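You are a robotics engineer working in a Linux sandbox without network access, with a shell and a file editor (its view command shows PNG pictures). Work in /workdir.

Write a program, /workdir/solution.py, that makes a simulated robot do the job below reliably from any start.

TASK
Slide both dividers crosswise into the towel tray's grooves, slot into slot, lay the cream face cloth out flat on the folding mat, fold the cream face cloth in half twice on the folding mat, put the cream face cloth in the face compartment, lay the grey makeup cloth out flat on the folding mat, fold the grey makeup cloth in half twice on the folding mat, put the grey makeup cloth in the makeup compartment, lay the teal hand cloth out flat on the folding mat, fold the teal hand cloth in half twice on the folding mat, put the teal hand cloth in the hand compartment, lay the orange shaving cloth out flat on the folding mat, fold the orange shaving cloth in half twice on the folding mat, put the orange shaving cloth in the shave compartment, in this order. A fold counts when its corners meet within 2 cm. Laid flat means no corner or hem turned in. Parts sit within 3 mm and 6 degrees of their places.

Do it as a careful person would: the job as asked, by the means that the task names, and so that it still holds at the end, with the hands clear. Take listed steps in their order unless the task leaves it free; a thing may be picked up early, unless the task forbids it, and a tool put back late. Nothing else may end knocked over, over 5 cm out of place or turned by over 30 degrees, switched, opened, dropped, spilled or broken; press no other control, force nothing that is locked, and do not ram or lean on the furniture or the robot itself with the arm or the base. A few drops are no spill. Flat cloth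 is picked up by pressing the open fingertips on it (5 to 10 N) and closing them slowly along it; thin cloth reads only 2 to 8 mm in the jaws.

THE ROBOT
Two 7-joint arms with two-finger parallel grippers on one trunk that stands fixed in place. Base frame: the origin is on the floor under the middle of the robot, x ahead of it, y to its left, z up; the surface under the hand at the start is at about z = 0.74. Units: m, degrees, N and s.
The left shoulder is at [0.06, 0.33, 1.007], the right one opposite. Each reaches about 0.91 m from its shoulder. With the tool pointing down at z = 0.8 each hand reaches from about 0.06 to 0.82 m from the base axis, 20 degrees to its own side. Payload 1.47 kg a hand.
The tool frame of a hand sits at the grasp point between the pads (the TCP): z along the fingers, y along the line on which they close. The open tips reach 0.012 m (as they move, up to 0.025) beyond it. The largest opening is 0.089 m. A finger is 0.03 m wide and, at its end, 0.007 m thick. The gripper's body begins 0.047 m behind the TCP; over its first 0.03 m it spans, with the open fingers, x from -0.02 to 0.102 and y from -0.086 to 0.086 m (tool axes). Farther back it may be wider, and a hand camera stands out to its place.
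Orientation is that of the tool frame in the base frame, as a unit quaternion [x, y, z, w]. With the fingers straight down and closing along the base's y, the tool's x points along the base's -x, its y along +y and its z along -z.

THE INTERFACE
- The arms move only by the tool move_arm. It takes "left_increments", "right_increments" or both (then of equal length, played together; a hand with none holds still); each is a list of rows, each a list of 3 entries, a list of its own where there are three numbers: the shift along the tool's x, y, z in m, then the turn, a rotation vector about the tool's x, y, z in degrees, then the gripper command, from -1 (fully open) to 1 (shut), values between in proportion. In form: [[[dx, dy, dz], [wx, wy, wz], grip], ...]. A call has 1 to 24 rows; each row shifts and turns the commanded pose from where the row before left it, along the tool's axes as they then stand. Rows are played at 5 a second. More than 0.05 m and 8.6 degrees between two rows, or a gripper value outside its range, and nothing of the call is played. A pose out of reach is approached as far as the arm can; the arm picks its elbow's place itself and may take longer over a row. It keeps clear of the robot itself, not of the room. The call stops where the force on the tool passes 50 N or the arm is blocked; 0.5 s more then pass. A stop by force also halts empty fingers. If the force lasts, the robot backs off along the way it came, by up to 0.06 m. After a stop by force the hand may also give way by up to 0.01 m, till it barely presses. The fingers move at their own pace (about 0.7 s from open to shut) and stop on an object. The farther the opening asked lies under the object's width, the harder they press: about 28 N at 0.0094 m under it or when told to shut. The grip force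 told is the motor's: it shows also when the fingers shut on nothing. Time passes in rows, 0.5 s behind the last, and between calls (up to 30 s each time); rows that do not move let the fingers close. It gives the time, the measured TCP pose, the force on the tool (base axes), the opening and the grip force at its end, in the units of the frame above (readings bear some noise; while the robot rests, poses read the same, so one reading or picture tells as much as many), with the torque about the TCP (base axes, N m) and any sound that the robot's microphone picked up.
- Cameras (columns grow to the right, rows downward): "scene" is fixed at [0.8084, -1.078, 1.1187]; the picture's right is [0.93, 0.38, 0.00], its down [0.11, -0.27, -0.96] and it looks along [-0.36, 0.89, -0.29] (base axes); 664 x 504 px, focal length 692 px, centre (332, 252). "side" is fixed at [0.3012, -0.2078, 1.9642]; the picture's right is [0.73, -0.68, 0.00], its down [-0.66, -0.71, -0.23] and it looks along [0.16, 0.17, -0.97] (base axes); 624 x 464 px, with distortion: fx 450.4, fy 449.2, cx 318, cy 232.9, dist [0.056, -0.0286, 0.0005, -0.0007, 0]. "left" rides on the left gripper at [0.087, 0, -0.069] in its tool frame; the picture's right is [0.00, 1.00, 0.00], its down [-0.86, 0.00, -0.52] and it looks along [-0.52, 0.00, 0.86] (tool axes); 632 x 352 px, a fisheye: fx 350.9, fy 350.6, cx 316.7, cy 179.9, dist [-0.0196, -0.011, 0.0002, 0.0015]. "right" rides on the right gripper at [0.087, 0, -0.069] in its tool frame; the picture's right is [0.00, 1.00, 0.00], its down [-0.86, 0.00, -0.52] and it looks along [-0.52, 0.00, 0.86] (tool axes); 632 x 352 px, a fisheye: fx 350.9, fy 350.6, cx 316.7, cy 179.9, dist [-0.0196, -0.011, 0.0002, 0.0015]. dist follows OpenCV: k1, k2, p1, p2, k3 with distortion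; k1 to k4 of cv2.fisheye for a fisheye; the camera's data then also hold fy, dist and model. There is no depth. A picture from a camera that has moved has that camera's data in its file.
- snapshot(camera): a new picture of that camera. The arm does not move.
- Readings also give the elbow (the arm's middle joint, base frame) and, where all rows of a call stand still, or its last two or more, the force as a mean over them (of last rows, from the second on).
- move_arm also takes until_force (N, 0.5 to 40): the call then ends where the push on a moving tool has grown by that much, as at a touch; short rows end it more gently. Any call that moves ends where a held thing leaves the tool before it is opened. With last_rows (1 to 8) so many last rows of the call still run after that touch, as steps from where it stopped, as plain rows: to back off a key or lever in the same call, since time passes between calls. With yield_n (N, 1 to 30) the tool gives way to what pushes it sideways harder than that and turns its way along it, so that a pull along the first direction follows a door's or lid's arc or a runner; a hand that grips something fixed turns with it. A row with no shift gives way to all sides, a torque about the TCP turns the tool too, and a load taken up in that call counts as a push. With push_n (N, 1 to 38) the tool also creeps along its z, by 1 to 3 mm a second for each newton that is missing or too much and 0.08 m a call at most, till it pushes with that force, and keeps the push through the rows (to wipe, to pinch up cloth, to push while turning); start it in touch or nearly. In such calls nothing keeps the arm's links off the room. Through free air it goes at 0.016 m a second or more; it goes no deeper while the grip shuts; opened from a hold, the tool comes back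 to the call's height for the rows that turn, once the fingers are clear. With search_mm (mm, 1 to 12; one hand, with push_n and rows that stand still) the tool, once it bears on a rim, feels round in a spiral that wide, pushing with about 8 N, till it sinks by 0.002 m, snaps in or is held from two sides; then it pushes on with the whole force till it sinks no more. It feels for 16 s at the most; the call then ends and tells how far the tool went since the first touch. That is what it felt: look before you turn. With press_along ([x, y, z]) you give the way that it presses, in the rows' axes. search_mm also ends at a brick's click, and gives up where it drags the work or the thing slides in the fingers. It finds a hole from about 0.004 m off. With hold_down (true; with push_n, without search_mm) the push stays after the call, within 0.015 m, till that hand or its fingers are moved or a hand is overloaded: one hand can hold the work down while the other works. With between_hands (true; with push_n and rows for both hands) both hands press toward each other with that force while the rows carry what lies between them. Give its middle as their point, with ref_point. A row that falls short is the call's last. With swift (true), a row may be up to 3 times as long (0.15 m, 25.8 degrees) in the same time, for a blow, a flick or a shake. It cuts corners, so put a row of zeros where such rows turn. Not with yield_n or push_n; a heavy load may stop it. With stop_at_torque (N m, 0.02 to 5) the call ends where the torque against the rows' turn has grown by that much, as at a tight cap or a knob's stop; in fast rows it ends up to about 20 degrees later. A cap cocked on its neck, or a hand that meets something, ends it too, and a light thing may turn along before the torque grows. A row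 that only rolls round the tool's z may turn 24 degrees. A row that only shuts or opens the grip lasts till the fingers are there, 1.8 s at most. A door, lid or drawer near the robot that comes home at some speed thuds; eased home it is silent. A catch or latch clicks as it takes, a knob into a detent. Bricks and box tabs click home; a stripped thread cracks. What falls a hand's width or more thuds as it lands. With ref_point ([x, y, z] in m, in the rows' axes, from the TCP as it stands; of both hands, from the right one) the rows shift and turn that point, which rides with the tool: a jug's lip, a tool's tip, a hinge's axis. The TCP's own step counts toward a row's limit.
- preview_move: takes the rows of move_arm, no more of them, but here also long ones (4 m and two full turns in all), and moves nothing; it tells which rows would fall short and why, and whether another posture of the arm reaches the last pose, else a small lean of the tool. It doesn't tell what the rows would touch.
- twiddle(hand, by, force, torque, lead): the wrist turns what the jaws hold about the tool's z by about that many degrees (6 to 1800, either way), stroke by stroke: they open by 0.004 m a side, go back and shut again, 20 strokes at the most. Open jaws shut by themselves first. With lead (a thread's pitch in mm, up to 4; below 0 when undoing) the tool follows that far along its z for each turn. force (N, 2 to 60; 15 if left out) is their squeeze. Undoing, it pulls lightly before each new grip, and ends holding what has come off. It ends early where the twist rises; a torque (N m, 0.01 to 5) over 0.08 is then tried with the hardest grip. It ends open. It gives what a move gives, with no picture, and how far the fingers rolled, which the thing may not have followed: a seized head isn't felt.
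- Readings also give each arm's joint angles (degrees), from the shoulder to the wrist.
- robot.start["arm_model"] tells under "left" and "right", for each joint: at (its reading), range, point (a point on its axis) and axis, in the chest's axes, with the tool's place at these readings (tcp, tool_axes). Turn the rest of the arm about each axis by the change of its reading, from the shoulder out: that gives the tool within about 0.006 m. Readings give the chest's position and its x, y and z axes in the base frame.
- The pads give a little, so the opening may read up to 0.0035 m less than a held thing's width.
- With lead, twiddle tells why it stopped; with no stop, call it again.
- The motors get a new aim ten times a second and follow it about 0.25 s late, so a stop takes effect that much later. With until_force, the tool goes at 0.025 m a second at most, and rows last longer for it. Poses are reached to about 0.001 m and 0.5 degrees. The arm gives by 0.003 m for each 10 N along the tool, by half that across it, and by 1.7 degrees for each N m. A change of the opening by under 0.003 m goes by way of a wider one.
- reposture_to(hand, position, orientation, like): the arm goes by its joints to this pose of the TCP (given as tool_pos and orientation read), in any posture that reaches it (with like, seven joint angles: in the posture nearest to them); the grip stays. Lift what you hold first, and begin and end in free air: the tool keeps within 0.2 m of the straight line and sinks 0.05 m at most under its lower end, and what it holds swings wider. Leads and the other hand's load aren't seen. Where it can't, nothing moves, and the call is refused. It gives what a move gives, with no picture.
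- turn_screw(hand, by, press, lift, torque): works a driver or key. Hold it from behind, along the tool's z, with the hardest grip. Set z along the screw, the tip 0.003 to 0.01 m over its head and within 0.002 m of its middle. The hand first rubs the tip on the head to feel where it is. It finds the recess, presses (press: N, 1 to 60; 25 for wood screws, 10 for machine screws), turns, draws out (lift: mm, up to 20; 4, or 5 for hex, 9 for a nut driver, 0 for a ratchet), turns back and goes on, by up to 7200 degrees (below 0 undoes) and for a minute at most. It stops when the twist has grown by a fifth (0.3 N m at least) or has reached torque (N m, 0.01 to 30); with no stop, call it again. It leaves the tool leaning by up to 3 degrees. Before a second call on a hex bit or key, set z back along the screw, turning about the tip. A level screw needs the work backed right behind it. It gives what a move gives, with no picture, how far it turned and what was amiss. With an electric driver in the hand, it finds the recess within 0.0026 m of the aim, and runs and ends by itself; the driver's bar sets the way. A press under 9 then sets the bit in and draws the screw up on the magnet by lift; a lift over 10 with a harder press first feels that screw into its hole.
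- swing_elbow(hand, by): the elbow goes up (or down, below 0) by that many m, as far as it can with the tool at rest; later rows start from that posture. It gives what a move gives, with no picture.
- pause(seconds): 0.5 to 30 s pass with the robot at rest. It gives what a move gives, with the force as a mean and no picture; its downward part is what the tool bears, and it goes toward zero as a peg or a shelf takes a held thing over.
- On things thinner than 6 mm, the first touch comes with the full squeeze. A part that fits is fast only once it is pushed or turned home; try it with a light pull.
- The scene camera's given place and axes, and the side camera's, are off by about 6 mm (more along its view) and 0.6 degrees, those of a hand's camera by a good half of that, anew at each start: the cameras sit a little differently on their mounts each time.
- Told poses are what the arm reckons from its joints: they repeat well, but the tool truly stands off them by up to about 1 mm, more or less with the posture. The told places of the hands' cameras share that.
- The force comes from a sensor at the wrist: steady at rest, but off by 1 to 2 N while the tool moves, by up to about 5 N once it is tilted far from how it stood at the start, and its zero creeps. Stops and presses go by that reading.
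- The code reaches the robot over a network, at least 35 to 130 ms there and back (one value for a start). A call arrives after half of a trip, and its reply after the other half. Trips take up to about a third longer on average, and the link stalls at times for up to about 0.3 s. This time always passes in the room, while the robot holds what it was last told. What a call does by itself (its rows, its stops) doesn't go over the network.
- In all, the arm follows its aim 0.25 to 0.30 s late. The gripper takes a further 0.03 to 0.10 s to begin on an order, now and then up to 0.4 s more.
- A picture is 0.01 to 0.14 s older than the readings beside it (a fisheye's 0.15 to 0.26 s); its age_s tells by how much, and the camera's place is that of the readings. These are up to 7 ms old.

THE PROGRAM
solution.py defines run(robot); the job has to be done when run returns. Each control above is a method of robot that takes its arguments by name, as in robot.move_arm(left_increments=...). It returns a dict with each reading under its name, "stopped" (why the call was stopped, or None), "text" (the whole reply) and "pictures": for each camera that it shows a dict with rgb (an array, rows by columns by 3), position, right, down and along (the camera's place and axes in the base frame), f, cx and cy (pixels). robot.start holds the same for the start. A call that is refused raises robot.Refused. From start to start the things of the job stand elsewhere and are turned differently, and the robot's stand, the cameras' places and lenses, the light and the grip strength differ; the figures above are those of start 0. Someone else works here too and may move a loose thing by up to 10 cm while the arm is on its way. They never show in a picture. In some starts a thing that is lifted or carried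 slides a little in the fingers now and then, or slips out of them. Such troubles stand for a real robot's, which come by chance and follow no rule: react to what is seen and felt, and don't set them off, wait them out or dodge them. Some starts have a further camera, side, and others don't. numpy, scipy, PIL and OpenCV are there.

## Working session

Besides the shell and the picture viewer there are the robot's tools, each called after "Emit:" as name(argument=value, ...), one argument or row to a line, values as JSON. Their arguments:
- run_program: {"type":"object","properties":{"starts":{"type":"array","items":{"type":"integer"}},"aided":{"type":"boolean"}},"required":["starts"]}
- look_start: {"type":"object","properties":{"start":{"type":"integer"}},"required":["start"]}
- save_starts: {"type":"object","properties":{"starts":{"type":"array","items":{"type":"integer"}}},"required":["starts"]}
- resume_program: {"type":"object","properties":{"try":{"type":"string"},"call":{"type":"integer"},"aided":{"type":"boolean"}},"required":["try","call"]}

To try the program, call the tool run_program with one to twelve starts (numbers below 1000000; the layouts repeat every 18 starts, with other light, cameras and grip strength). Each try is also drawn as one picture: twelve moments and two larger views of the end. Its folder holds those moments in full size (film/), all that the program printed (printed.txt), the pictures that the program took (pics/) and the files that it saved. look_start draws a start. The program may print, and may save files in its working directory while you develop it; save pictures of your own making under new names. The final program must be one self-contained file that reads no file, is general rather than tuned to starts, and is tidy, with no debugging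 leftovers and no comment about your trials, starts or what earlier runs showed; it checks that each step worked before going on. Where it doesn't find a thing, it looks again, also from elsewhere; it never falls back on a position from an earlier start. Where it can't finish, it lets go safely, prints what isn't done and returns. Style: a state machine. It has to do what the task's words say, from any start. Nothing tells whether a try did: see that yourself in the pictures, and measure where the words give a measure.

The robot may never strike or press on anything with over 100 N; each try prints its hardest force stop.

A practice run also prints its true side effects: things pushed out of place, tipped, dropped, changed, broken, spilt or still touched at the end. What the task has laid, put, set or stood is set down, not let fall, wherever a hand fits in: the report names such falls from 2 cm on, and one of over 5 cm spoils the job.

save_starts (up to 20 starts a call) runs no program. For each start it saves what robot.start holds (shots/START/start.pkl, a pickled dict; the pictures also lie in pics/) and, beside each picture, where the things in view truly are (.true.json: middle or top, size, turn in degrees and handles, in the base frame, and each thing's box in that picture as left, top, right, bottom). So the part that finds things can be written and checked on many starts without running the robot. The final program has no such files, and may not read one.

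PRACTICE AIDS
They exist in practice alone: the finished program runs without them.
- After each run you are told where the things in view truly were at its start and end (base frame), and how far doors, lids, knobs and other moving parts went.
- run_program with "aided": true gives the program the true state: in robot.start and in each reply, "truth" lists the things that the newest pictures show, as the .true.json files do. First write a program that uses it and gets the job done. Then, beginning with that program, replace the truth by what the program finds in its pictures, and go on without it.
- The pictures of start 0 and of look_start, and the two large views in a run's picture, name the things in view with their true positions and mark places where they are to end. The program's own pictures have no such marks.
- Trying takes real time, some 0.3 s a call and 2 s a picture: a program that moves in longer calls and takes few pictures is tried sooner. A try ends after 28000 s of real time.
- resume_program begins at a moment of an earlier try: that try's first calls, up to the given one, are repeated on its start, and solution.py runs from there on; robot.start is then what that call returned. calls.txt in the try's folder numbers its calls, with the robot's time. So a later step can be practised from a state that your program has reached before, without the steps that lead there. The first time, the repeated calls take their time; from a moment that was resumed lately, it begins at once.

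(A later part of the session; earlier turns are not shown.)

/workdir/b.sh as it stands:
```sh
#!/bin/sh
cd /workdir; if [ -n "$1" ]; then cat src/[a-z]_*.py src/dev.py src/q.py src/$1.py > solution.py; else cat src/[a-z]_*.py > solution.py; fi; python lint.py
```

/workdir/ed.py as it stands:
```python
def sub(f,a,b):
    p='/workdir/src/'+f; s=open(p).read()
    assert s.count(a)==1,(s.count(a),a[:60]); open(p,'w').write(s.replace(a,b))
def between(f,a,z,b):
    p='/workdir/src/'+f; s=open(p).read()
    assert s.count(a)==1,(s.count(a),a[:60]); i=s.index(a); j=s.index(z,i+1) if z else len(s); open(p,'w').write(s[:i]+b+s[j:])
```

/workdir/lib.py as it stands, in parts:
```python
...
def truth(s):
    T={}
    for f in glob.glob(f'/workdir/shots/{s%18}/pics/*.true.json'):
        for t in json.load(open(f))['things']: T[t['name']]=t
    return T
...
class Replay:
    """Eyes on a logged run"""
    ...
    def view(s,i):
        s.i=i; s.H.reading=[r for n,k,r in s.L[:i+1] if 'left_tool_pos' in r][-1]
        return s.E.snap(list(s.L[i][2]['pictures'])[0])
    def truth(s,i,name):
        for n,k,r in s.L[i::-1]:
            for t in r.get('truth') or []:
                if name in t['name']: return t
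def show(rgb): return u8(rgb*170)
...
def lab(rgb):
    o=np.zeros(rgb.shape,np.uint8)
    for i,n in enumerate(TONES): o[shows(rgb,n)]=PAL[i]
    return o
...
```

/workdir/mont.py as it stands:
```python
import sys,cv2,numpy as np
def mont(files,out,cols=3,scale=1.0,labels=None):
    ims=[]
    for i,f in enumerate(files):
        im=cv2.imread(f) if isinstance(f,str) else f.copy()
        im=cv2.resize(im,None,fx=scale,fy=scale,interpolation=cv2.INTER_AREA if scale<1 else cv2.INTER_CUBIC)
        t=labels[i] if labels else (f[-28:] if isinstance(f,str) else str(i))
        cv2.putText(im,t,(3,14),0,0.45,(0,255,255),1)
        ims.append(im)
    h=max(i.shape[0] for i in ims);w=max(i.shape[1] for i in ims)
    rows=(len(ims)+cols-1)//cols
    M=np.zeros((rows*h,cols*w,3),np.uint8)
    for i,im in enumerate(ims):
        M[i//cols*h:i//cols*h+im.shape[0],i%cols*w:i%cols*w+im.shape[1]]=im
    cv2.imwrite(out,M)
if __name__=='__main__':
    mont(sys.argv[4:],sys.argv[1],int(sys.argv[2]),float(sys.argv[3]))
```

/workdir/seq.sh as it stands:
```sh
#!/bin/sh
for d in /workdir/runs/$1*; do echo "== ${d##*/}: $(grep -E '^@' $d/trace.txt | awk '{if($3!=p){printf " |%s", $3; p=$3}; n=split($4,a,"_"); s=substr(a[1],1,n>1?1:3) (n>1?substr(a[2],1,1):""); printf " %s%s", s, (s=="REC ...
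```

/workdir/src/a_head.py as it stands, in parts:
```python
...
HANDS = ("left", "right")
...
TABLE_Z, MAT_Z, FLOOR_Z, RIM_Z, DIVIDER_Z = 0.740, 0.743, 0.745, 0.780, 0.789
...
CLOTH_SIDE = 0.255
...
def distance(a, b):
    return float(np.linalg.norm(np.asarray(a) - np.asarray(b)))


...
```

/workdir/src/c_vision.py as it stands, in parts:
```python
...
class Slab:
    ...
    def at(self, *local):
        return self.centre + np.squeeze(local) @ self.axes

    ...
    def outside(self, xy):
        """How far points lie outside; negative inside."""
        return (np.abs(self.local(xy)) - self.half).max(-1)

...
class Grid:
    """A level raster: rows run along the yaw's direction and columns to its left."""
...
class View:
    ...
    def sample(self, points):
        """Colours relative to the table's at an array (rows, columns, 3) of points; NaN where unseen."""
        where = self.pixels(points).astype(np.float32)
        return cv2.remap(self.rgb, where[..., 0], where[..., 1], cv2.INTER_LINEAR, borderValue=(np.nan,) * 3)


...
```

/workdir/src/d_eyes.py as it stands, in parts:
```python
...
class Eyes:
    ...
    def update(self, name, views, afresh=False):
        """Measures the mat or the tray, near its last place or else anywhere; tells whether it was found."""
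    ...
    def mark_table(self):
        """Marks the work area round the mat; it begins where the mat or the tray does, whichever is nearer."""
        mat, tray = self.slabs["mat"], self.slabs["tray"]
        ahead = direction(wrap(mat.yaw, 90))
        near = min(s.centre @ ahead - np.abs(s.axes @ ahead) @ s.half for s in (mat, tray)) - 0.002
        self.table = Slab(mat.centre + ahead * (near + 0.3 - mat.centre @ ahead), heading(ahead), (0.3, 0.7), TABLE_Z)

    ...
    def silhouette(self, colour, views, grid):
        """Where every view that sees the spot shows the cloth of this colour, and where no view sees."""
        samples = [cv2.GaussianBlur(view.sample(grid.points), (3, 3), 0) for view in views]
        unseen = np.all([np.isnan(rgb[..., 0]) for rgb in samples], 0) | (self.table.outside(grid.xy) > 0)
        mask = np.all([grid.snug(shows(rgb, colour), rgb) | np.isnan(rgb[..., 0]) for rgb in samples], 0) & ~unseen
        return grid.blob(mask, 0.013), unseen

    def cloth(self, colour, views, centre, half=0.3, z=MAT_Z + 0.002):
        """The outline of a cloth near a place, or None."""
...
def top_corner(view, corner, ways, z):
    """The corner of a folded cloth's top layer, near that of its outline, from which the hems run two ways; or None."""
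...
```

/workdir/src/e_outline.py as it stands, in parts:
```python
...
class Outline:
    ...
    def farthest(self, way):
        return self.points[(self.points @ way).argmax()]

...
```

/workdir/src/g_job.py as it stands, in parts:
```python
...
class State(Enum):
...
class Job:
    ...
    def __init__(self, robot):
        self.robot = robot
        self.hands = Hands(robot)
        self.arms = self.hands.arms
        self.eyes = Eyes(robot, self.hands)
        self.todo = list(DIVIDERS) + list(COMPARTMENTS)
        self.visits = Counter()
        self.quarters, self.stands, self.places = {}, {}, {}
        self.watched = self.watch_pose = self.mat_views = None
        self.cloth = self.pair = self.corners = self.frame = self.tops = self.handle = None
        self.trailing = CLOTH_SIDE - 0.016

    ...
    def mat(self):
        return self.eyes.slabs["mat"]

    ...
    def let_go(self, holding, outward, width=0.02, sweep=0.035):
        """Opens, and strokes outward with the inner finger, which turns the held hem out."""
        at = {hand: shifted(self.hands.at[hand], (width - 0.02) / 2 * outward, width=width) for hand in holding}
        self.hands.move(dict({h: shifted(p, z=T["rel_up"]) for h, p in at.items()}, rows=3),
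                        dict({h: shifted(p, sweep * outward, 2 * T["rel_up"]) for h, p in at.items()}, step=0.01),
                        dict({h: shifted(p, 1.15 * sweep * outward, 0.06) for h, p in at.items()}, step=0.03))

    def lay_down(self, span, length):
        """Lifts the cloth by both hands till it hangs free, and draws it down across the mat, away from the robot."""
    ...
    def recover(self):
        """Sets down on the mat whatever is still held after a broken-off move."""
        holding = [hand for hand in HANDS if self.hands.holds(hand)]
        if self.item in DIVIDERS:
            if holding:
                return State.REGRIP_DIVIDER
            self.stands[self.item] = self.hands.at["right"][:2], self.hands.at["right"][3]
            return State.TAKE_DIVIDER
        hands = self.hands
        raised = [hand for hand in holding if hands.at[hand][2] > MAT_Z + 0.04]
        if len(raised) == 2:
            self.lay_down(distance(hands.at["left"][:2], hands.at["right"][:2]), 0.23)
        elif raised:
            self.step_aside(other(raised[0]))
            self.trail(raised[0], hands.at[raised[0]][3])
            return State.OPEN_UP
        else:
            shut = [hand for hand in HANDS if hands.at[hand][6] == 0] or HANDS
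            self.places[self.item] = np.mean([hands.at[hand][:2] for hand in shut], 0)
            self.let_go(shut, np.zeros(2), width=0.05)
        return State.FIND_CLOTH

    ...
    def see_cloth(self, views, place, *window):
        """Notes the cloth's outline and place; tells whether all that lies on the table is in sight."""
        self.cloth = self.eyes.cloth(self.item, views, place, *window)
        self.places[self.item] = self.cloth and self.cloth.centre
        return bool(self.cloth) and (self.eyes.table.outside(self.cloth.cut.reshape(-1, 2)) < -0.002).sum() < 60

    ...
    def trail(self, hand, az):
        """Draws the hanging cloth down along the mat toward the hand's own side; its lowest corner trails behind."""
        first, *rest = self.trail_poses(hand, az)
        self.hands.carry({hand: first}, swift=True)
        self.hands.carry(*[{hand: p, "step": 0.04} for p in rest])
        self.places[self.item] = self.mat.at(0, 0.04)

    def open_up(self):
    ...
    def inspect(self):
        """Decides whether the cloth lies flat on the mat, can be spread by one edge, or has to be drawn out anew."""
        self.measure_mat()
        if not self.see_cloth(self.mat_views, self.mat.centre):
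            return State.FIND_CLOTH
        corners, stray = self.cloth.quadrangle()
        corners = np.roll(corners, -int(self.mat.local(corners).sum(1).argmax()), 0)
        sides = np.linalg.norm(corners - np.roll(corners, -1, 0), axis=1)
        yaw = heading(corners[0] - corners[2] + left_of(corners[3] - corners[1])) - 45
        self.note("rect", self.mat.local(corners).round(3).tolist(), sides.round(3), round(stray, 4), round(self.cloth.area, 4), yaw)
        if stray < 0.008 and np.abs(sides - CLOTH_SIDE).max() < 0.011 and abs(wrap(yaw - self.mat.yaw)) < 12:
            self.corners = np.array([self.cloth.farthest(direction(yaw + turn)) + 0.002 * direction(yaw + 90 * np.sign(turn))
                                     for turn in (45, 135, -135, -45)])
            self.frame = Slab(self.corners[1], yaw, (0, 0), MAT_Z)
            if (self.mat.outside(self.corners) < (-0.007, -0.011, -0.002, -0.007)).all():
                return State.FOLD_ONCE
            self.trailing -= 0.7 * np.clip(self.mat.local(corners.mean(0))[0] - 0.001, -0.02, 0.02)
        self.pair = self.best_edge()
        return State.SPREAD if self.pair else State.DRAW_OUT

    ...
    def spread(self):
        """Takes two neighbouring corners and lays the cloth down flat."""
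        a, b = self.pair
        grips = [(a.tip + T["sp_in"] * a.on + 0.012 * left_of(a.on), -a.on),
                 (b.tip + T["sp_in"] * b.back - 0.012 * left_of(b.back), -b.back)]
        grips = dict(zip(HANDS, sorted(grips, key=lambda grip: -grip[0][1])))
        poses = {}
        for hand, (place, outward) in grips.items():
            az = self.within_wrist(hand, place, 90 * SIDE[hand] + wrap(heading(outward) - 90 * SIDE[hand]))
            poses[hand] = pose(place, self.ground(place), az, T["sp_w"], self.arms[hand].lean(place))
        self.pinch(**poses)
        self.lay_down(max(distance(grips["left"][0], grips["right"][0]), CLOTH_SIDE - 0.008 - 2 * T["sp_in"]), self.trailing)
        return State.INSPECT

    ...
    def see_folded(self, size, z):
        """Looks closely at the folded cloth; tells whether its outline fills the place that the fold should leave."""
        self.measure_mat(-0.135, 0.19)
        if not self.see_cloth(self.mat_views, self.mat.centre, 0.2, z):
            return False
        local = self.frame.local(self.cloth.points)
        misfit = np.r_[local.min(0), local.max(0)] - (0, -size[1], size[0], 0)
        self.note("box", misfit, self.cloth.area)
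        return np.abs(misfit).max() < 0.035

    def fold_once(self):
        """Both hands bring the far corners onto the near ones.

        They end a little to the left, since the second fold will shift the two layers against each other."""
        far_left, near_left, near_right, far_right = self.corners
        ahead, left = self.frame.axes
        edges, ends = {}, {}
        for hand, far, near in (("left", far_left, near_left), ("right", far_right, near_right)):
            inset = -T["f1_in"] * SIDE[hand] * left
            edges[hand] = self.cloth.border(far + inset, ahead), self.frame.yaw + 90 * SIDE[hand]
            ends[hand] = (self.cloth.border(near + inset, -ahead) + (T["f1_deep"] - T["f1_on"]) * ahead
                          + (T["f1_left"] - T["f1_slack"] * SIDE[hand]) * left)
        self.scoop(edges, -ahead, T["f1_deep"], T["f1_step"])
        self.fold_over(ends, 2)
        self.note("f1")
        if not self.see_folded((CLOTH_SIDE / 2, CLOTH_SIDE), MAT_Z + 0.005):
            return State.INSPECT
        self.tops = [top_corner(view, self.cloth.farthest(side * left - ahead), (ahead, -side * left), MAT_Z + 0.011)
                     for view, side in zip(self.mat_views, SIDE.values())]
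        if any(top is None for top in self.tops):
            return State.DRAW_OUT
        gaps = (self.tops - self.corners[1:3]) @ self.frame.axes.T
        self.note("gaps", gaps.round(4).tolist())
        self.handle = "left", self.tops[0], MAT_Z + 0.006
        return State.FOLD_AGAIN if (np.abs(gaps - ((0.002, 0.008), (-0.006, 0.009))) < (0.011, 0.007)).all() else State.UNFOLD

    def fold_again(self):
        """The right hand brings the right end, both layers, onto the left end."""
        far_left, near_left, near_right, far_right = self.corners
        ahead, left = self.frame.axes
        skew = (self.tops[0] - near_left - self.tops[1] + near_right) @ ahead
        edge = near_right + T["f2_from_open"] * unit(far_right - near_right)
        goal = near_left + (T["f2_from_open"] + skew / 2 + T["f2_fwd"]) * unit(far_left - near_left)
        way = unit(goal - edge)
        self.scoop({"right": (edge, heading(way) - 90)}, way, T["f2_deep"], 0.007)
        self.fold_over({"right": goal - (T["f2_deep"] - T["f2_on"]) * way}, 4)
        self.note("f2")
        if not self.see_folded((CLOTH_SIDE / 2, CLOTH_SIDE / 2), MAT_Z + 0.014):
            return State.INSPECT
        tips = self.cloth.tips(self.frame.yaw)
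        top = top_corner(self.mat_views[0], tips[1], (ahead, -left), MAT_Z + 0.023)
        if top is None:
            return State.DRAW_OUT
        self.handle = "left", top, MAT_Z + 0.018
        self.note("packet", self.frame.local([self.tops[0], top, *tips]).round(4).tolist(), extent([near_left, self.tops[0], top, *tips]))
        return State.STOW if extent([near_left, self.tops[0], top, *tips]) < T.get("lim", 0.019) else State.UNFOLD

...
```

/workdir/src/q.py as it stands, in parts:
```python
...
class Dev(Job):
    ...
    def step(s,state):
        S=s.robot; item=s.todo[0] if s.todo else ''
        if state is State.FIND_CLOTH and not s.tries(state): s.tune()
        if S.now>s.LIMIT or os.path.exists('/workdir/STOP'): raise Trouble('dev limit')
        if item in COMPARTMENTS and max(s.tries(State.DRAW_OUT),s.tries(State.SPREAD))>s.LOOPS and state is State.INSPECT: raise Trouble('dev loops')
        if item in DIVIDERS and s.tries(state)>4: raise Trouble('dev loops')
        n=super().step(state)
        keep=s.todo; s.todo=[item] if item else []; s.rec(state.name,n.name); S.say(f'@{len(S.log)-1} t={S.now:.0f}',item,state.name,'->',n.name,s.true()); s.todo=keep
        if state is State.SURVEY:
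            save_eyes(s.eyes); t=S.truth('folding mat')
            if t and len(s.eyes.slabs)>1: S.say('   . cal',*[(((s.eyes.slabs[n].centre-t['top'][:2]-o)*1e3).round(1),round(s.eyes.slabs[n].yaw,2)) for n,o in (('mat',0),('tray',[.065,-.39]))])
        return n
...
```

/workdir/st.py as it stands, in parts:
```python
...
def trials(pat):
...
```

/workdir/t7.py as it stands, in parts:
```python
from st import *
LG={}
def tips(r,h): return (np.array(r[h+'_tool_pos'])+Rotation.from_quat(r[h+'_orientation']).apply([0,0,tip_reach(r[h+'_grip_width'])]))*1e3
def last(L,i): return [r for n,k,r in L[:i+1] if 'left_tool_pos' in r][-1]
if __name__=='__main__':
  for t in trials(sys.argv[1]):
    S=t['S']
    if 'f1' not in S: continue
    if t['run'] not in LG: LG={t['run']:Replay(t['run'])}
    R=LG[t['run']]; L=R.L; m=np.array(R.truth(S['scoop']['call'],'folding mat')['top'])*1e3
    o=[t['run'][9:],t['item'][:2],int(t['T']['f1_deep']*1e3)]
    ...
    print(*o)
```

Emit:
run_program(
  starts=[3130,3131,3132,3133,3134,3135],
  aided=true,
)

```text
start 3130: the program ran to its end; ended at 348 s after 178 calls; force stops 0; side effects: none; picture: runs/035_start3130/film.png
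truly, at the start (base frame, m): short tray divider middle [0.695, -0.32, 0.766], turned -90.0 degrees; long tray divider middle [0.735, -0.32, 0.766], turned -90.0 degrees; cream face cloth middle [0.401, 0.401, 0.76], its own corners [[0.329, 0.329, 0.743], [0.423, 0.364, 0.743], [0.499, 0.387, 0.745], [0.328, 0.507, 0.749]], 35% lying open; folding mat top [0.415, 0.1, 0.743], turned -90.0 degrees; face compartment top [0.389, -0.205, 0.745], turned -90.0 degrees; grey makeup cloth middle [0.689, 0.469, 0.76], its own corners [[0.749, 0.384, 0.764], [0.731, 0.485, 0.743], [0.717, 0.567, 0.746], [0.582, 0.405, 0.749]], 35% lying open; makeup compartment top [0.389, -0.376, 0.745], turned -90.0 degrees; teal hand cloth middle [0.698, 0.219, 0.758], its own corners [[0.704, 0.313, 0.757], [0.749, 0.213, 0.743], [0.559, 0.175, 0.747], [0.776, 0.14, 0.743]], 37% lying open; hand compartment top [0.57, -0.205, 0.745], turned -90.0 degrees; orange shaving cloth middle [0.646, -0.011, 0.759], its own corners [[0.585, 0.069, 0.743], [0.601, -0.026, 0.743], [0.6, -0.101, 0.745], [0.772, 0.032, 0.749]], 39% lying open; shave compartment top [0.57, -0.376, 0.745], turned -90.0 degrees; bamboo towel tray middle [0.48, -0.29, 0.76], turned -90.0 degrees
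truly, at the end (base frame, m): short tray divider middle [0.484, -0.298, 0.767], turned -90.0 degrees; long tray divider middle [0.485, -0.298, 0.767], turned 0.0 degrees; cream face cloth middle [0.465, 0.079, 0.75], its own corners [[0.37, 0.05, 0.751], [0.514, 0.252, 0.746], [0.341, 0.108, 0.746], [0.495, -0.096, 0.755]], 53% lying open; folding mat top [0.415, 0.1, 0.743], turned -90.0 degrees; face compartment top [0.394, -0.213, 0.745], turned -90.0 degrees; grey makeup cloth middle [0.689, 0.469, 0.76], its own corners [[0.749, 0.384, 0.764], [0.731, 0.485, 0.743], [0.717, 0.567, 0.746], [0.582, 0.405, 0.749]], 35% lying open; makeup compartment top [0.393, -0.384, 0.745], turned -90.0 degrees; teal hand cloth middle [0.698, 0.219, 0.758], its own corners [[0.704, 0.313, 0.757], [0.749, 0.213, 0.743], [0.558, 0.175, 0.746], [0.776, 0.14, 0.743]], 38% lying open; hand compartment top [0.575, -0.213, 0.745], turned -90.0 degrees; orange shaving cloth middle [0.646, -0.011, 0.759], its own corners [[0.585, 0.069, 0.743], [0.601, -0.026, 0.743], [0.6, -0.101, 0.745], [0.772, 0.032, 0.749]], 39% lying open; shave compartment top [0.574, -0.384, 0.745], turned -90.0 degrees; bamboo towel tray middle [0.484, -0.298, 0.76], turned -90.0 degrees
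Not done: cream, grey, teal, orange - dev loops
wall 652 began 22:53:43

start 3131: the program ran to its end; ended at 297 s after 154 calls; force stops 0; side effects: none; picture: runs/035_start3131/film.png
truly, at the start (base frame, m): short tray divider middle [0.645, -0.27, 0.766], turned -90.0 degrees; long tray divider middle [0.685, -0.27, 0.766], turned -90.0 degrees; cream face cloth middle [0.328, 0.457, 0.759], its own corners [[0.256, 0.397, 0.743], [0.353, 0.396, 0.744], [0.414, 0.408, 0.743], [0.281, 0.578, 0.748]], 38% lying open; folding mat top [0.365, 0.15, 0.743], turned -90.0 degrees; face compartment top [0.339, -0.155, 0.745], turned -90.0 degrees; grey makeup cloth middle [0.654, 0.494, 0.759], its own corners [[0.708, 0.42, 0.743], [0.692, 0.505, 0.743], [0.701, 0.58, 0.744], [0.535, 0.443, 0.748]], 37% lying open; makeup compartment top [0.339, -0.326, 0.745], turned -90.0 degrees; teal hand cloth middle [0.624, 0.282, 0.758], its own corners [[0.636, 0.38, 0.751], [0.672, 0.273, 0.743], [0.487, 0.241, 0.746], [0.71, 0.195, 0.746]], 41% lying open; hand compartment top [0.52, -0.155, 0.745], turned -90.0 degrees; orange shaving cloth middle [0.596, 0.047, 0.76], its own corners [[0.536, 0.106, 0.744], [0.554, 0.032, 0.743], [0.553, -0.046, 0.746], [0.723, 0.087, 0.748]], 37% lying open; shave compartment top [0.52, -0.326, 0.745], turned -90.0 degrees; bamboo towel tray middle [0.43, -0.24, 0.76], turned -90.0 degrees
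truly, at the end (base frame, m): short tray divider middle [0.442, -0.245, 0.767], turned -89.0 degrees; long tray divider middle [0.442, -0.245, 0.767], turned 1.0 degrees; cream face cloth middle [0.418, 0.151, 0.749], its own corners [[0.379, 0.284, 0.754], [0.371, 0.027, 0.757], [0.359, 0.017, 0.746], [0.345, 0.274, 0.746]], 54% lying open; folding mat top [0.365, 0.15, 0.743], turned -90.0 degrees; face compartment top [0.35, -0.161, 0.745], turned -89.0 degrees; grey makeup cloth middle [0.654, 0.494, 0.759], its own corners [[0.708, 0.42, 0.743], [0.692, 0.505, 0.743], [0.701, 0.58, 0.744], [0.535, 0.443, 0.748]], 37% lying open; makeup compartment top [0.352, -0.332, 0.745], turned -89.0 degrees; teal hand cloth middle [0.627, 0.282, 0.758], its own corners [[0.635, 0.38, 0.75], [0.672, 0.273, 0.743], [0.51, 0.223, 0.748], [0.711, 0.195, 0.746]], 39% lying open; hand compartment top [0.531, -0.159, 0.745], turned -89.0 degrees; orange shaving cloth middle [0.596, 0.047, 0.76], its own corners [[0.536, 0.106, 0.744], [0.554, 0.032, 0.743], [0.553, -0.046, 0.746], [0.723, 0.087, 0.748]], 37% lying open; shave compartment top [0.533, -0.33, 0.745], turned -89.0 degrees; bamboo towel tray middle [0.442, -0.245, 0.76], turned -89.0 degrees
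Not done: cream, grey, teal, orange - dev loops
wall 541 began 22:53:37

start 3132: the program ran to its end; ended at 324 s after 170 calls; force stops 0; side effects: none; picture: runs/035_start3132/film.png
truly, at the start (base frame, m): short tray divider middle [0.695, -0.37, 0.766], turned -90.0 degrees; long tray divider middle [0.735, -0.37, 0.766], turned -90.0 degrees; cream face cloth middle [0.365, 0.347, 0.758], its own corners [[0.293, 0.293, 0.743], [0.389, 0.271, 0.744], [0.455, 0.288, 0.743], [0.33, 0.472, 0.748]], 40% lying open; folding mat top [0.415, 0.05, 0.743], turned -90.0 degrees; face compartment top [0.389, -0.255, 0.745], turned -90.0 degrees; grey makeup cloth middle [0.69, 0.414, 0.76], its own corners [[0.758, 0.331, 0.743], [0.731, 0.436, 0.743], [0.71, 0.511, 0.746], [0.582, 0.347, 0.749]], 35% lying open; makeup compartment top [0.389, -0.426, 0.745], turned -90.0 degrees; teal hand cloth middle [0.663, 0.178, 0.758], its own corners [[0.659, 0.261, 0.747], [0.713, 0.177, 0.743], [0.532, 0.115, 0.747], [0.755, 0.107, 0.745]], 39% lying open; hand compartment top [0.57, -0.255, 0.745], turned -90.0 degrees; orange shaving cloth middle [0.646, -0.061, 0.759], its own corners [[0.585, 0.019, 0.743], [0.601, -0.076, 0.743], [0.6, -0.151, 0.745], [0.772, -0.018, 0.749]], 39% lying open; shave compartment top [0.57, -0.426, 0.745], turned -90.0 degrees; bamboo towel tray middle [0.48, -0.34, 0.76], turned -90.0 degrees
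truly, at the end (base frame, m): short tray divider middle [0.482, -0.349, 0.767], turned -90.0 degrees; long tray divider middle [0.483, -0.348, 0.767], turned 0.0 degrees; cream face cloth middle [0.478, 0.05, 0.752], its own corners [[0.383, 0.167, 0.746], [0.485, 0.116, 0.745], [0.428, -0.05, 0.746], [0.412, -0.088, 0.75]], 58% lying open; folding mat top [0.415, 0.05, 0.743], turned -90.0 degrees; face compartment top [0.392, -0.263, 0.745], turned -90.0 degrees; grey makeup cloth middle [0.69, 0.414, 0.76], its own corners [[0.758, 0.331, 0.743], [0.731, 0.436, 0.743], [0.71, 0.511, 0.746], [0.582, 0.347, 0.749]], 35% lying open; makeup compartment top [0.392, -0.434, 0.745], turned -90.0 degrees; teal hand cloth middle [0.668, 0.178, 0.758], its own corners [[0.659, 0.261, 0.747], [0.714, 0.178, 0.743], [0.568, 0.109, 0.743], [0.755, 0.106, 0.745]], 35% lying open; hand compartment top [0.573, -0.263, 0.745], turned -90.0 degrees; orange shaving cloth middle [0.646, -0.062, 0.759], its own corners [[0.585, 0.019, 0.743], [0.602, -0.077, 0.743], [0.601, -0.152, 0.746], [0.772, -0.018, 0.749]], 39% lying open; shave compartment top [0.573, -0.434, 0.745], turned -90.0 degrees; bamboo towel tray middle [0.482, -0.349, 0.76], turned -90.0 degrees
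Not done: cream, grey, teal, orange - dev loops
wall 639 began 22:53:46

start 3133: the program ran to its end; ended at 282 s after 149 calls; force stops 0; side effects: none; picture: runs/035_start3133/film.png
truly, at the start (base frame, m): short tray divider middle [0.645, -0.32, 0.766], turned -90.0 degrees; long tray divider middle [0.685, -0.32, 0.766], turned -90.0 degrees; cream face cloth middle [0.315, 0.419, 0.76], its own corners [[0.241, 0.363, 0.743], [0.325, 0.382, 0.743], [0.4, 0.372, 0.75], [0.267, 0.539, 0.749]], 37% lying open; folding mat top [0.365, 0.1, 0.743], turned -90.0 degrees; face compartment top [0.339, -0.205, 0.745], turned -90.0 degrees; grey makeup cloth middle [0.6, 0.478, 0.76], its own corners [[0.653, 0.403, 0.743], [0.637, 0.493, 0.743], [0.637, 0.569, 0.744], [0.485, 0.431, 0.748]], 37% lying open; makeup compartment top [0.339, -0.376, 0.745], turned -90.0 degrees; teal hand cloth middle [0.65, 0.234, 0.757], its own corners [[0.654, 0.325, 0.743], [0.709, 0.24, 0.743], [0.524, 0.165, 0.744], [0.746, 0.166, 0.744]], 38% lying open; hand compartment top [0.52, -0.205, 0.745], turned -90.0 degrees; orange shaving cloth middle [0.621, -0.004, 0.759], its own corners [[0.566, 0.079, 0.743], [0.588, -0.021, 0.742], [0.585, -0.096, 0.746], [0.741, 0.049, 0.747]], 37% lying open; shave compartment top [0.52, -0.376, 0.745], turned -90.0 degrees; bamboo towel tray middle [0.43, -0.29, 0.76], turned -90.0 degrees
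truly, at the end (base frame, m): short tray divider middle [0.435, -0.3, 0.767], turned -90.0 degrees; long tray divider middle [0.435, -0.3, 0.767], turned 0.0 degrees; cream face cloth middle [0.387, 0.107, 0.756], its own corners [[0.287, 0.132, 0.749], [0.471, -0.009, 0.764], [0.366, 0.12, 0.746], [0.493, 0.227, 0.76]], 45% lying open; folding mat top [0.365, 0.1, 0.743], turned -90.0 degrees; face compartment top [0.344, -0.214, 0.745], turned -90.0 degrees; grey makeup cloth middle [0.6, 0.478, 0.76], its own corners [[0.653, 0.403, 0.743], [0.637, 0.493, 0.743], [0.637, 0.569, 0.744], [0.485, 0.431, 0.748]], 37% lying open; makeup compartment top [0.343, -0.385, 0.745], turned -90.0 degrees; teal hand cloth middle [0.65, 0.234, 0.757], its own corners [[0.654, 0.325, 0.743], [0.709, 0.24, 0.743], [0.524, 0.165, 0.744], [0.746, 0.166, 0.744]], 38% lying open; hand compartment top [0.525, -0.215, 0.745], turned -90.0 degrees; orange shaving cloth middle [0.621, -0.004, 0.759], its own corners [[0.566, 0.079, 0.743], [0.588, -0.021, 0.742], [0.585, -0.096, 0.746], [0.741, 0.049, 0.747]], 37% lying open; shave compartment top [0.524, -0.386, 0.745], turned -90.0 degrees; bamboo towel tray middle [0.434, -0.3, 0.76], turned -90.0 degrees
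Not done: cream, grey, teal, orange - dev loops
wall 497 began 22:53:40

start 3134: the program ran to its end; ended at 293 s after 149 calls; force stops 0; side effects: none; picture: runs/035_start3134/film.png
truly, at the start (base frame, m): short tray divider middle [0.695, -0.37, 0.766], turned -90.0 degrees; long tray divider middle [0.735, -0.37, 0.766], turned -90.0 degrees; cream face cloth middle [0.392, 0.36, 0.76], its own corners [[0.319, 0.306, 0.743], [0.413, 0.287, 0.744], [0.477, 0.304, 0.743], [0.361, 0.485, 0.749]], 37% lying open; folding mat top [0.415, 0.05, 0.743], turned -90.0 degrees; face compartment top [0.389, -0.255, 0.745], turned -90.0 degrees; grey makeup cloth middle [0.704, 0.432, 0.759], its own corners [[0.776, 0.376, 0.743], [0.737, 0.461, 0.743], [0.7, 0.536, 0.745], [0.609, 0.341, 0.749]], 38% lying open; makeup compartment top [0.389, -0.426, 0.745], turned -90.0 degrees; teal hand cloth middle [0.688, 0.158, 0.76], its own corners [[0.692, 0.243, 0.765], [0.751, 0.165, 0.743], [0.553, 0.125, 0.748], [0.762, 0.065, 0.746]], 38% lying open; hand compartment top [0.57, -0.255, 0.745], turned -90.0 degrees; orange shaving cloth middle [0.646, -0.061, 0.759], its own corners [[0.585, 0.019, 0.743], [0.601, -0.076, 0.743], [0.6, -0.151, 0.745], [0.772, -0.018, 0.749]], 39% lying open; shave compartment top [0.57, -0.426, 0.745], turned -90.0 degrees; bamboo towel tray middle [0.48, -0.34, 0.76], turned -90.0 degrees
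truly, at the end (base frame, m): short tray divider middle [0.489, -0.346, 0.767], turned -89.0 degrees; long tray divider middle [0.489, -0.345, 0.767], turned 1.0 degrees; cream face cloth middle [0.469, 0.006, 0.751], its own corners [[0.558, -0.07, 0.756], [0.534, 0.17, 0.759], [0.526, -0.011, 0.751], [0.334, -0.108, 0.759]], 49% lying open; folding mat top [0.415, 0.05, 0.743], turned -90.0 degrees; face compartment top [0.396, -0.262, 0.745], turned -89.0 degrees; grey makeup cloth middle [0.704, 0.432, 0.759], its own corners [[0.776, 0.376, 0.743], [0.737, 0.461, 0.743], [0.7, 0.536, 0.745], [0.609, 0.341, 0.749]], 38% lying open; makeup compartment top [0.399, -0.433, 0.745], turned -89.0 degrees; teal hand cloth middle [0.688, 0.158, 0.76], its own corners [[0.692, 0.243, 0.765], [0.751, 0.165, 0.743], [0.553, 0.125, 0.748], [0.762, 0.065, 0.746]], 38% lying open; hand compartment top [0.577, -0.258, 0.745], turned -89.0 degrees; orange shaving cloth middle [0.646, -0.061, 0.759], its own corners [[0.585, 0.019, 0.743], [0.601, -0.076, 0.743], [0.6, -0.151, 0.746], [0.772, -0.018, 0.749]], 39% lying open; shave compartment top [0.58, -0.429, 0.745], turned -89.0 degrees; bamboo towel tray middle [0.488, -0.346, 0.76], turned -89.0 degrees
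Not done: cream, grey, teal, orange - dev loops
wall 549 began 22:53:45

start 3135: the program ran to its end; ended at 301 s after 152 calls; force stops 0; side effects: none; picture: runs/035_start3135/film.png
truly, at the start (base frame, m): short tray divider middle [0.645, -0.42, 0.766], turned -90.0 degrees; long tray divider middle [0.685, -0.42, 0.766], turned -90.0 degrees; cream face cloth middle [0.333, 0.323, 0.76], its own corners [[0.261, 0.267, 0.743], [0.354, 0.254, 0.744], [0.418, 0.27, 0.743], [0.292, 0.444, 0.748]], 37% lying open; folding mat top [0.365, 0.0, 0.743], turned -90.0 degrees; face compartment top [0.339, -0.305, 0.745], turned -90.0 degrees; grey makeup cloth middle [0.664, 0.337, 0.76], its own corners [[0.716, 0.264, 0.743], [0.734, 0.365, 0.744], [0.717, 0.422, 0.743], [0.546, 0.297, 0.748]], 36% lying open; makeup compartment top [0.339, -0.476, 0.745], turned -90.0 degrees; teal hand cloth middle [0.641, 0.128, 0.759], its own corners [[0.639, 0.209, 0.75], [0.695, 0.124, 0.743], [0.509, 0.09, 0.747], [0.723, 0.044, 0.746]], 37% lying open; hand compartment top [0.52, -0.305, 0.745], turned -90.0 degrees; orange shaving cloth middle [0.596, -0.111, 0.759], its own corners [[0.535, -0.031, 0.743], [0.551, -0.126, 0.743], [0.55, -0.201, 0.745], [0.722, -0.068, 0.749]], 39% lying open; shave compartment top [0.52, -0.476, 0.745], turned -90.0 degrees; bamboo towel tray middle [0.43, -0.39, 0.76], turned -90.0 degrees
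truly, at the end (base frame, m): short tray divider middle [0.438, -0.395, 0.767], turned -90.0 degrees; long tray divider middle [0.438, -0.395, 0.767], turned 0.0 degrees; cream face cloth middle [0.413, 0.025, 0.752], its own corners [[0.318, 0.052, 0.747], [0.476, -0.147, 0.754], [0.377, 0.05, 0.751], [0.433, 0.197, 0.744]], 47% lying open; folding mat top [0.365, 0.0, 0.743], turned -90.0 degrees; face compartment top [0.347, -0.31, 0.745], turned -90.0 degrees; grey makeup cloth middle [0.664, 0.337, 0.76], its own corners [[0.716, 0.264, 0.743], [0.734, 0.365, 0.744], [0.717, 0.422, 0.743], [0.546, 0.297, 0.748]], 36% lying open; makeup compartment top [0.348, -0.481, 0.745], turned -90.0 degrees; teal hand cloth middle [0.641, 0.128, 0.759], its own corners [[0.639, 0.209, 0.749], [0.695, 0.124, 0.743], [0.509, 0.09, 0.747], [0.723, 0.044, 0.746]], 37% lying open; hand compartment top [0.528, -0.309, 0.745], turned -90.0 degrees; orange shaving cloth middle [0.596, -0.111, 0.759], its own corners [[0.535, -0.031, 0.743], [0.551, -0.126, 0.743], [0.55, -0.201, 0.745], [0.722, -0.068, 0.749]], 39% lying open; shave compartment top [0.529, -0.48, 0.745], turned -90.0 degrees; bamboo towel tray middle [0.438, -0.395, 0.76], turned -90.0 degrees
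Not done: cream, grey, teal, orange - dev loops
wall 542 began 22:53:43
```

```bash
cd /workdir; ./seq.sh 035; python st.py 035 f2 STOW
```

```text
== 035_start3130:  |short SUR SUR TD ID SD |long TD ID SD |cream CM FC DO OU INS DO OU INS SPR INS FO INS SPR INS SPR INS SPR INS SPR REC@158 FC DO OU
== 035_start3131:  |short SUR TD ID SD |long TD ID SD |cream CM CM FC DO OU INS SPR INS FO INS SPR INS SPR INS FO INS SPR INS SPR
== 035_start3132:  |short SUR TD ID SD |long TD ID SD |cream CM CM FC DO OU INS SPR INS FO INS SPR INS SPR INS SPR REC@131 FC DO OU INS DO OU INS SPR
== 035_start3133:  |short SUR SUR TD ID SD |long TD ID SD |cream CM FC DO OU INS SPR INS FO INS SPR INS SPR INS SPR INS SPR
== 035_start3134:  |short SUR TD ID SD |long TD ID SD |cream CM FC DO OU INS SPR INS FO INS SPR INS SPR INS SPR REC@123 FC DO OU INS SPR
== 035_start3135:  |short SUR TD ID SD |long TD ID SD |cream CM FC DO OU INS SPR INS FO INS SPR INS SPR INS SPR INS SPR REC@134 FC DO OU
{'f1_slack': [0, 0.003], 'f1_deep': [0.02, 0.023], 'st_deep': [0.058, 0.063]}
3130 cr 110 1:(-1,4,7)(-5,8,6) INSPECT
3131 cr 111 1:(2,7,10)(-16,15,14) INSPECT
3131 cr 111 1:(10,7,8)(-10,13,12) INSPECT
3132 cr 001 1:(0,8,6)(-11,9,5) INSPECT
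3133 cr 010 1:(3,9,5)(-6,11,5) INSPECT
3134 cr 110 1:(1,5,6)(-4,9,8) INSPECT
3135 cr 001 1:(0,9,6)(-10,9,6) INSPECT
```

```bash
cd /workdir; grep -h "box" runs/035*/trace.txt; cat > t15.py <<'E'
from lib import *
from st import trials
ims=[]
for t in trials('035')[:4]:
    R=Replay(t['run']); i=t['S']['FOLD_ONCE']['call']; idx=[k for k in range(i+1) if R.L[k][0]=='snapshot'][-2:]; vs=[R.view(k) for k in idx]; R.E.mark_table()
    g=Grid(R.E.slabs['mat'].centre,.2,MAT_Z+.005,.2/240)
    for v in vs: rgb=cv2.GaussianBlur(v.sample(g.points),(3,3),0); ims+=[show(rgb)[::-1,::-1]]
    ims+=[lab(rgb)[::-1,::-1],np.dstack([R.E.silhouette('cream',vs,g)[0]*255]*3).astype(np.uint8)[::-1,::-1]]
mont(ims,'v/a.png',4,.5)
E
python t15.py
```

```text
(no output)
```

View /workdir/v/a.png

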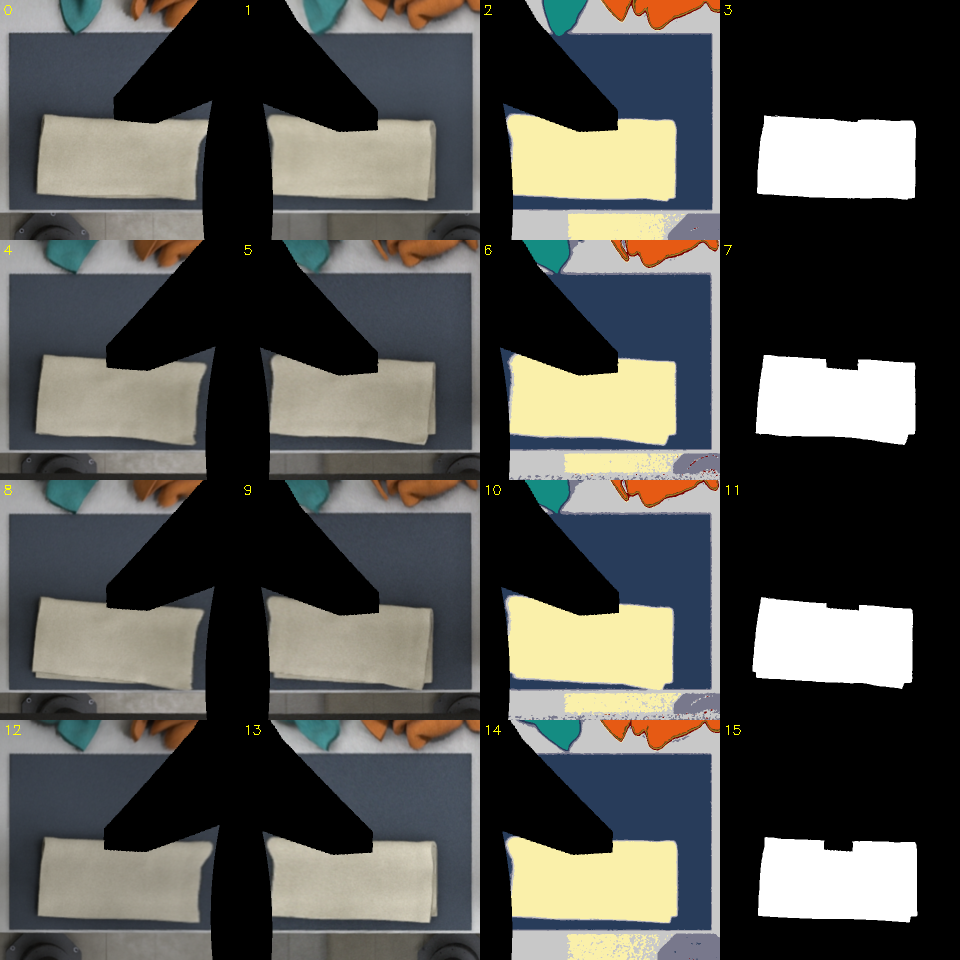

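```bash
cd /workdir; python - <<'E'
from ed import *
sub('g_job.py','''        if not self.see_cloth(self.mat_views, self.mat.centre, 0.2, z):
            return False''','''        self.see_cloth(self.mat_views, self.mat.centre, 0.2, z)
        if not self.cloth:
            return False''')
E
cat > t15.py <<'E'
from lib import *
from st import trials
for t in trials('035'):
    R=Replay(t['run']); e=t['S']['FOLD_ONCE']; i=e['call']; idx=[k for k in range(i+1) if R.L[k][0]=='snapshot'][-2:]; vs=[R.view(k) for k in idx]; R.E.mark_table()
    m0=R.E.slabs['mat']; ok=R.E.update('mat',vs); m1=R.E.slabs['mat']
    c=R.E.cloth('cream',vs,m1.centre,.2,MAT_Z+.005); m=np.array(R.truth(i,'folding mat')['top']); C=e['c']/1e3+m; a,l=np.eye(2)
    print(ok,(m1.centre-m0.centre)*1e3,[((top_corner(v,c.farthest(s*l-a),(a,-s*l),MAT_Z+.011)-C[k,:2])*1e3).round(1) for v,s,k in zip(vs,(1,-1),(0,3))], t['S']['INSPECT']['call'])
E
python t15.py; python t7.py 035; grep -h "^@" runs/035_start3133/trace.txt | tail -12 | cut -c1-200; grep -h "SURVEY\|cal" runs/035_start313[03]/trace.txt
```

```text
True [ 0.293 -0.863] [array([-0. ,  2.2]), array([-0.1, -0.1])] 120
True [-0.336 -0.262] [array([-2.2,  1.6]), array([-3. , -0.6])] 101
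True [-0.053  0.01 ] [array([1.2, 2.9]), array([-0.8, -0.9])] 128
True [-0.437 -0.293] [array([-0.7, -0.9]), array([-2.3, -2. ])] 101
True [-0.428 -1.156] [array([-1.2,  0.2]), array([ 0.1, -2.3])] 107
True [-0.305 -0.135] [array([-2.4,  1.5]), array([0.9, 1.7])] 93
True [-0.642 -0.572] [array([-1.1, -0. ]), array([-1.2,  2.2])] 96
3130 cr 23 | d19 w3.7/3.1 s10,14 aim5 out 2 6 7 n0,-1 =-1 | d19 w3.7/3.1 s8,20 aim9 out 8 16 17 n0,-3 =-5
3131 cr 23 | d18 w3.5/3.2 s7,15 aim9 out -0 6 7 n0,0 =2 | d17 w3.5/3.2 s9,3 aim11 out -8 16 24 n4,3 =-16
3131 cr 23 | d19 w2.9/2.9 s7,6 aim8 out 1 -1 -2 n0,0 =10 | d16 w3.5/3.5 s7,2 aim9 out -7 13 17 n4,2 =-10
3132 cr 20 | d14 w4.1/3.6 s7,16 aim5 out 3 6 6 n0,-1 =0 | d13 w3.2/3.2 s4,19 aim4 out 7 15 16 n0,-1 =-11
3133 cr 23 | d15 w3.3/2.9 s7,15 aim11 out 3 8 8 n0,0 =3 | d14 w3.3/2.9 s5,19 aim10 out 8 16 16 n0,0 =-6
3134 cr 23 | d14 w3.2/2.7 s8,13 aim10 out 4 11 12 n1,-3 =1 | d17 w3.5/3.2 s7,19 aim10 out 7 16 16 n0,-2 =-4
3135 cr 20 | d15 w5.9/2.7 s6,16 aim4 out 1 5 4 n0,0 =0 | d16 w4.1/2.7 s7,18 aim1 out 5 13 13 n0,-2 =-10
@99 t=175 cream INSPECT -> SPREAD [[-48,-38,13],[76,-182,3],[-82,14,3],[116,157,20]] open0.54 top26 d[63,190,245,252,255,342]
@104 t=192 cream SPREAD -> INSPECT [[-125,-126,7],[130,-124,12],[132,126,9],[-125,132,6]] open1.0 top12 d[250,255,257,258,360,361]
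@107 t=195 cream INSPECT -> FOLD_ONCE [[-125,-126,7],[130,-124,12],[132,126,9],[-125,132,6]] open1.0 top12 d[250,255,257,258,360,361]
@115 t=213 cream FOLD_ONCE -> INSPECT [[-125,-127,5],[-131,-116,10],[-122,141,10],[-125,132,5]] open0.51 top24 d[11,13,248,257,259,268]
@118 t=215 cream INSPECT -> SPREAD [[-125,-127,5],[-131,-116,10],[-122,141,10],[-125,132,5]] open0.51 top24 d[11,13,248,257,259,268]
@123 t=229 cream SPREAD -> INSPECT [[5,-135,6],[9,-125,11],[10,132,10],[5,122,7]] open0.52 top20 d[12,12,247,257,257,267]
@126 t=231 cream INSPECT -> SPREAD [[5,-135,6],[9,-125,11],[10,132,10],[5,122,7]] open0.52 top20 d[12,12,247,257,257,267]
@131 t=246 cream SPREAD -> INSPECT [[-14,-132,7],[1,-123,11],[3,134,10],[-19,127,9]] open0.54 top19 d[18,23,251,257,259,267]
@134 t=248 cream INSPECT -> SPREAD [[-14,-132,7],[1,-123,11],[3,134,10],[-19,127,9]] open0.54 top19 d[18,23,251,257,259,267]
@139 t=263 cream SPREAD -> INSPECT [[-18,-129,7],[0,-119,11],[17,138,10],[-19,129,9]] open0.56 top19 d[21,37,249,258,258,269]
@142 t=265 cream INSPECT -> SPREAD [[-18,-129,7],[0,-119,11],[17,138,10],[-19,129,9]] open0.56 top19 d[21,37,249,258,258,269]
@147 t=279 cream SPREAD -> INSPECT [[-78,32,6],[106,-109,21],[1,20,3],[128,127,17]] open0.45 top37 d[80,167,167,227,232,237]
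@17 t=23 short SURVEY -> SURVEY [215.5 -29.5  -1.5] yaw-90.0 tilt0 trayyaw-90.0
   . cal (array([0.9, 0.2]), -0.01) (array([-9.2,  9.8]), -90.07)
@34 t=48 short SURVEY -> TAKE_DIVIDER [215.5 -29.5  -1.5] yaw-90.0 tilt0 trayyaw-90.0
   . cal (array([0.7, 0.5]), 0.03) (array([ 0.4, -0.8]), -0.01)
@17 t=23 short SURVEY -> SURVEY [215.5 -29.5  -1.5] yaw-90.0 tilt0 trayyaw-90.0
   . cal (array([ 1.7, -0.8]), -0.17) (array([-9.6,  8.9]), -90.21)
@34 t=48 short SURVEY -> TAKE_DIVIDER [215.5 -29.5  -1.5] yaw-90.0 tilt0 trayyaw-90.0
   . cal (array([ 1.6, -0.5]), -0.16) (array([ 0.1, -1.9]), -0.17)
```

```bash
cd /workdir; cat > lay.py <<'E'
import glob,re,sys
for run in sys.argv[1:]:
  for f in sorted(glob.glob(f'runs/{run}*/trace.txt')):
    cur=None;o=[]
    for l in open(f):
        m=re.match(r'@\d+ t=\d+ (\w+) (\w+) -> (\w+) .*open([\d.]+)',l)
        if not m: continue
        if m[1]!=cur: cur=m[1]; o.append('|')
        if m[2]=='INSPECT': o.append(f"{int(float(m[4])*100)}{dict(SPREAD='S',DRAW_OUT='D',FOLD_ONCE='F',FIND_CLOTH='?')[m[3]]}")
        elif m[2] in('RECOVER','UNFOLD'): o.append(m[2][0])
    print(f[5:8],f[16:18],*o)
E
python lay.py 025 026 030 034
```

```text
025 12 | 56S 100F | 57S 98S 100F | 60S 85S 100F | 51S 99S 100F
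025 13 | 54S 99F | 56S 100F | 59S 100F | 54S 100F
025 14 | 55S 100F | 62S 99F | 59S 100F | 56S 99F
025 15 | 41S 91S 99F | 59S 99S 99F | 59S 72S 100F | 52S 99F
025 16 | 54S 99F | 56S 99F | 55S 98F | R 59S 100F
025 17 | 56S 99F | 56S 100S 100F | 54D 68S 100F | 56S 99F
026 10 | 100F
030 10 |
034 24 | 54S 99F | 50S 94S 100S 100F | 55S 99F | 56S 100F
034 25 | 56S 69S 100F | 56S 100S 100F | 55S 99S R 43S 100F | 57S 100S 100F
034 26 | 52S 57S 98F | 54S 100F | 56S 100F R 59S 98F | 57S 100S 100F
034 27 | 54S 100F | 59S 100F | 56S 100F | 55S 100F
034 28 | 55S 99F | 55S 100F | 56S 96S 100F | R 33S 71S 100F
034 29 | 57S 100F | 57S 100F | 57S 100F R 57S 100F | 39S 59S 100F
```

```bash
cd /workdir; python - <<'E'
from ed import *
sub('g_job.py','''        return State.SPREAD if self.pair else State.DRAW_OUT''','''        doubled = self.spreads >= 2 and self.cloth.area < 0.75 * CLOTH_SIDE ** 2
        return State.SPREAD if self.pair and not doubled else State.DRAW_OUT''')
sub('g_job.py','''        self.trailing = CLOTH_SIDE - 0.016''','''        self.trailing, self.spreads = CLOTH_SIDE - 0.016, 0''')
sub('g_job.py','''        self.places[self.item] = self.mat.at(0, 0.04)
''','''        self.places[self.item], self.spreads = self.mat.at(0, 0.04), 0
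''')
sub('g_job.py','''        a, b = self.pair
''','''        a, b = self.pair
        self.spreads += 1
''')
sub('g_job.py','''MAT_Z + 0.005):
            return State.INSPECT''','''MAT_Z + 0.005):
            return State.FIND_CLOTH''')
sub('g_job.py','''MAT_Z + 0.014):
            return State.INSPECT''','''MAT_Z + 0.014):
            return State.FIND_CLOTH''')
sub('g_job.py','''            self.let_go(shut, np.zeros(2), width=0.05)
        return State.FIND_CLOTH''','''            self.let_go(shut, np.zeros(2), width=0.05)
        return State.INSPECT if self.mat.outside(self.places[self.item]) < 0.02 else State.FIND_CLOTH''')
sub('g_job.py','''            self.lay_down(distance(hands.at["left"][:2], hands.at["right"][:2]), 0.23)
        elif raised:''','''            self.lay_down(distance(hands.at["left"][:2], hands.at["right"][:2]), 0.23)
            return State.INSPECT
        if raised:''')
between('g_job.py','''        else:
            shut = [hand''','''        return State.INSPECT if self.mat''','''        shut = [hand for hand in HANDS if hands.at[hand][6] == 0] or HANDS
        self.places[self.item] = np.mean([hands.at[hand][:2] for hand in shut], 0)
        self.let_go(shut, np.zeros(2), width=0.05)
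''')
E
sed -i 's/max(s.tries(State.DRAW_OUT),s.tries(State.SPREAD))>s.LOOPS/max(s.tries(State.DRAW_OUT),s.tries(State.SPREAD)-3,s.tries(State.FOLD_ONCE)+2)>s.LOOPS/' src/q.py; cat seq.sh; ./b.sh x3
```

```text
#!/bin/sh
for d in /workdir/runs/$1*; do echo "== ${d##*/}: $(grep -E '^@' $d/trace.txt | awk '{if($3!=p){printf " |%s", $3; p=$3}; n=split($4,a,"_"); s=substr(a[1],1,n>1?1:3) (n>1?substr(a[2],1,1):""); printf " %s%s", s, (s=="REC"||s=="RD")?$1:""}')"; grep -E "Error|REFUSED" $d/trace.txt | cut -c1-200; done
built ok 1585 lines
```

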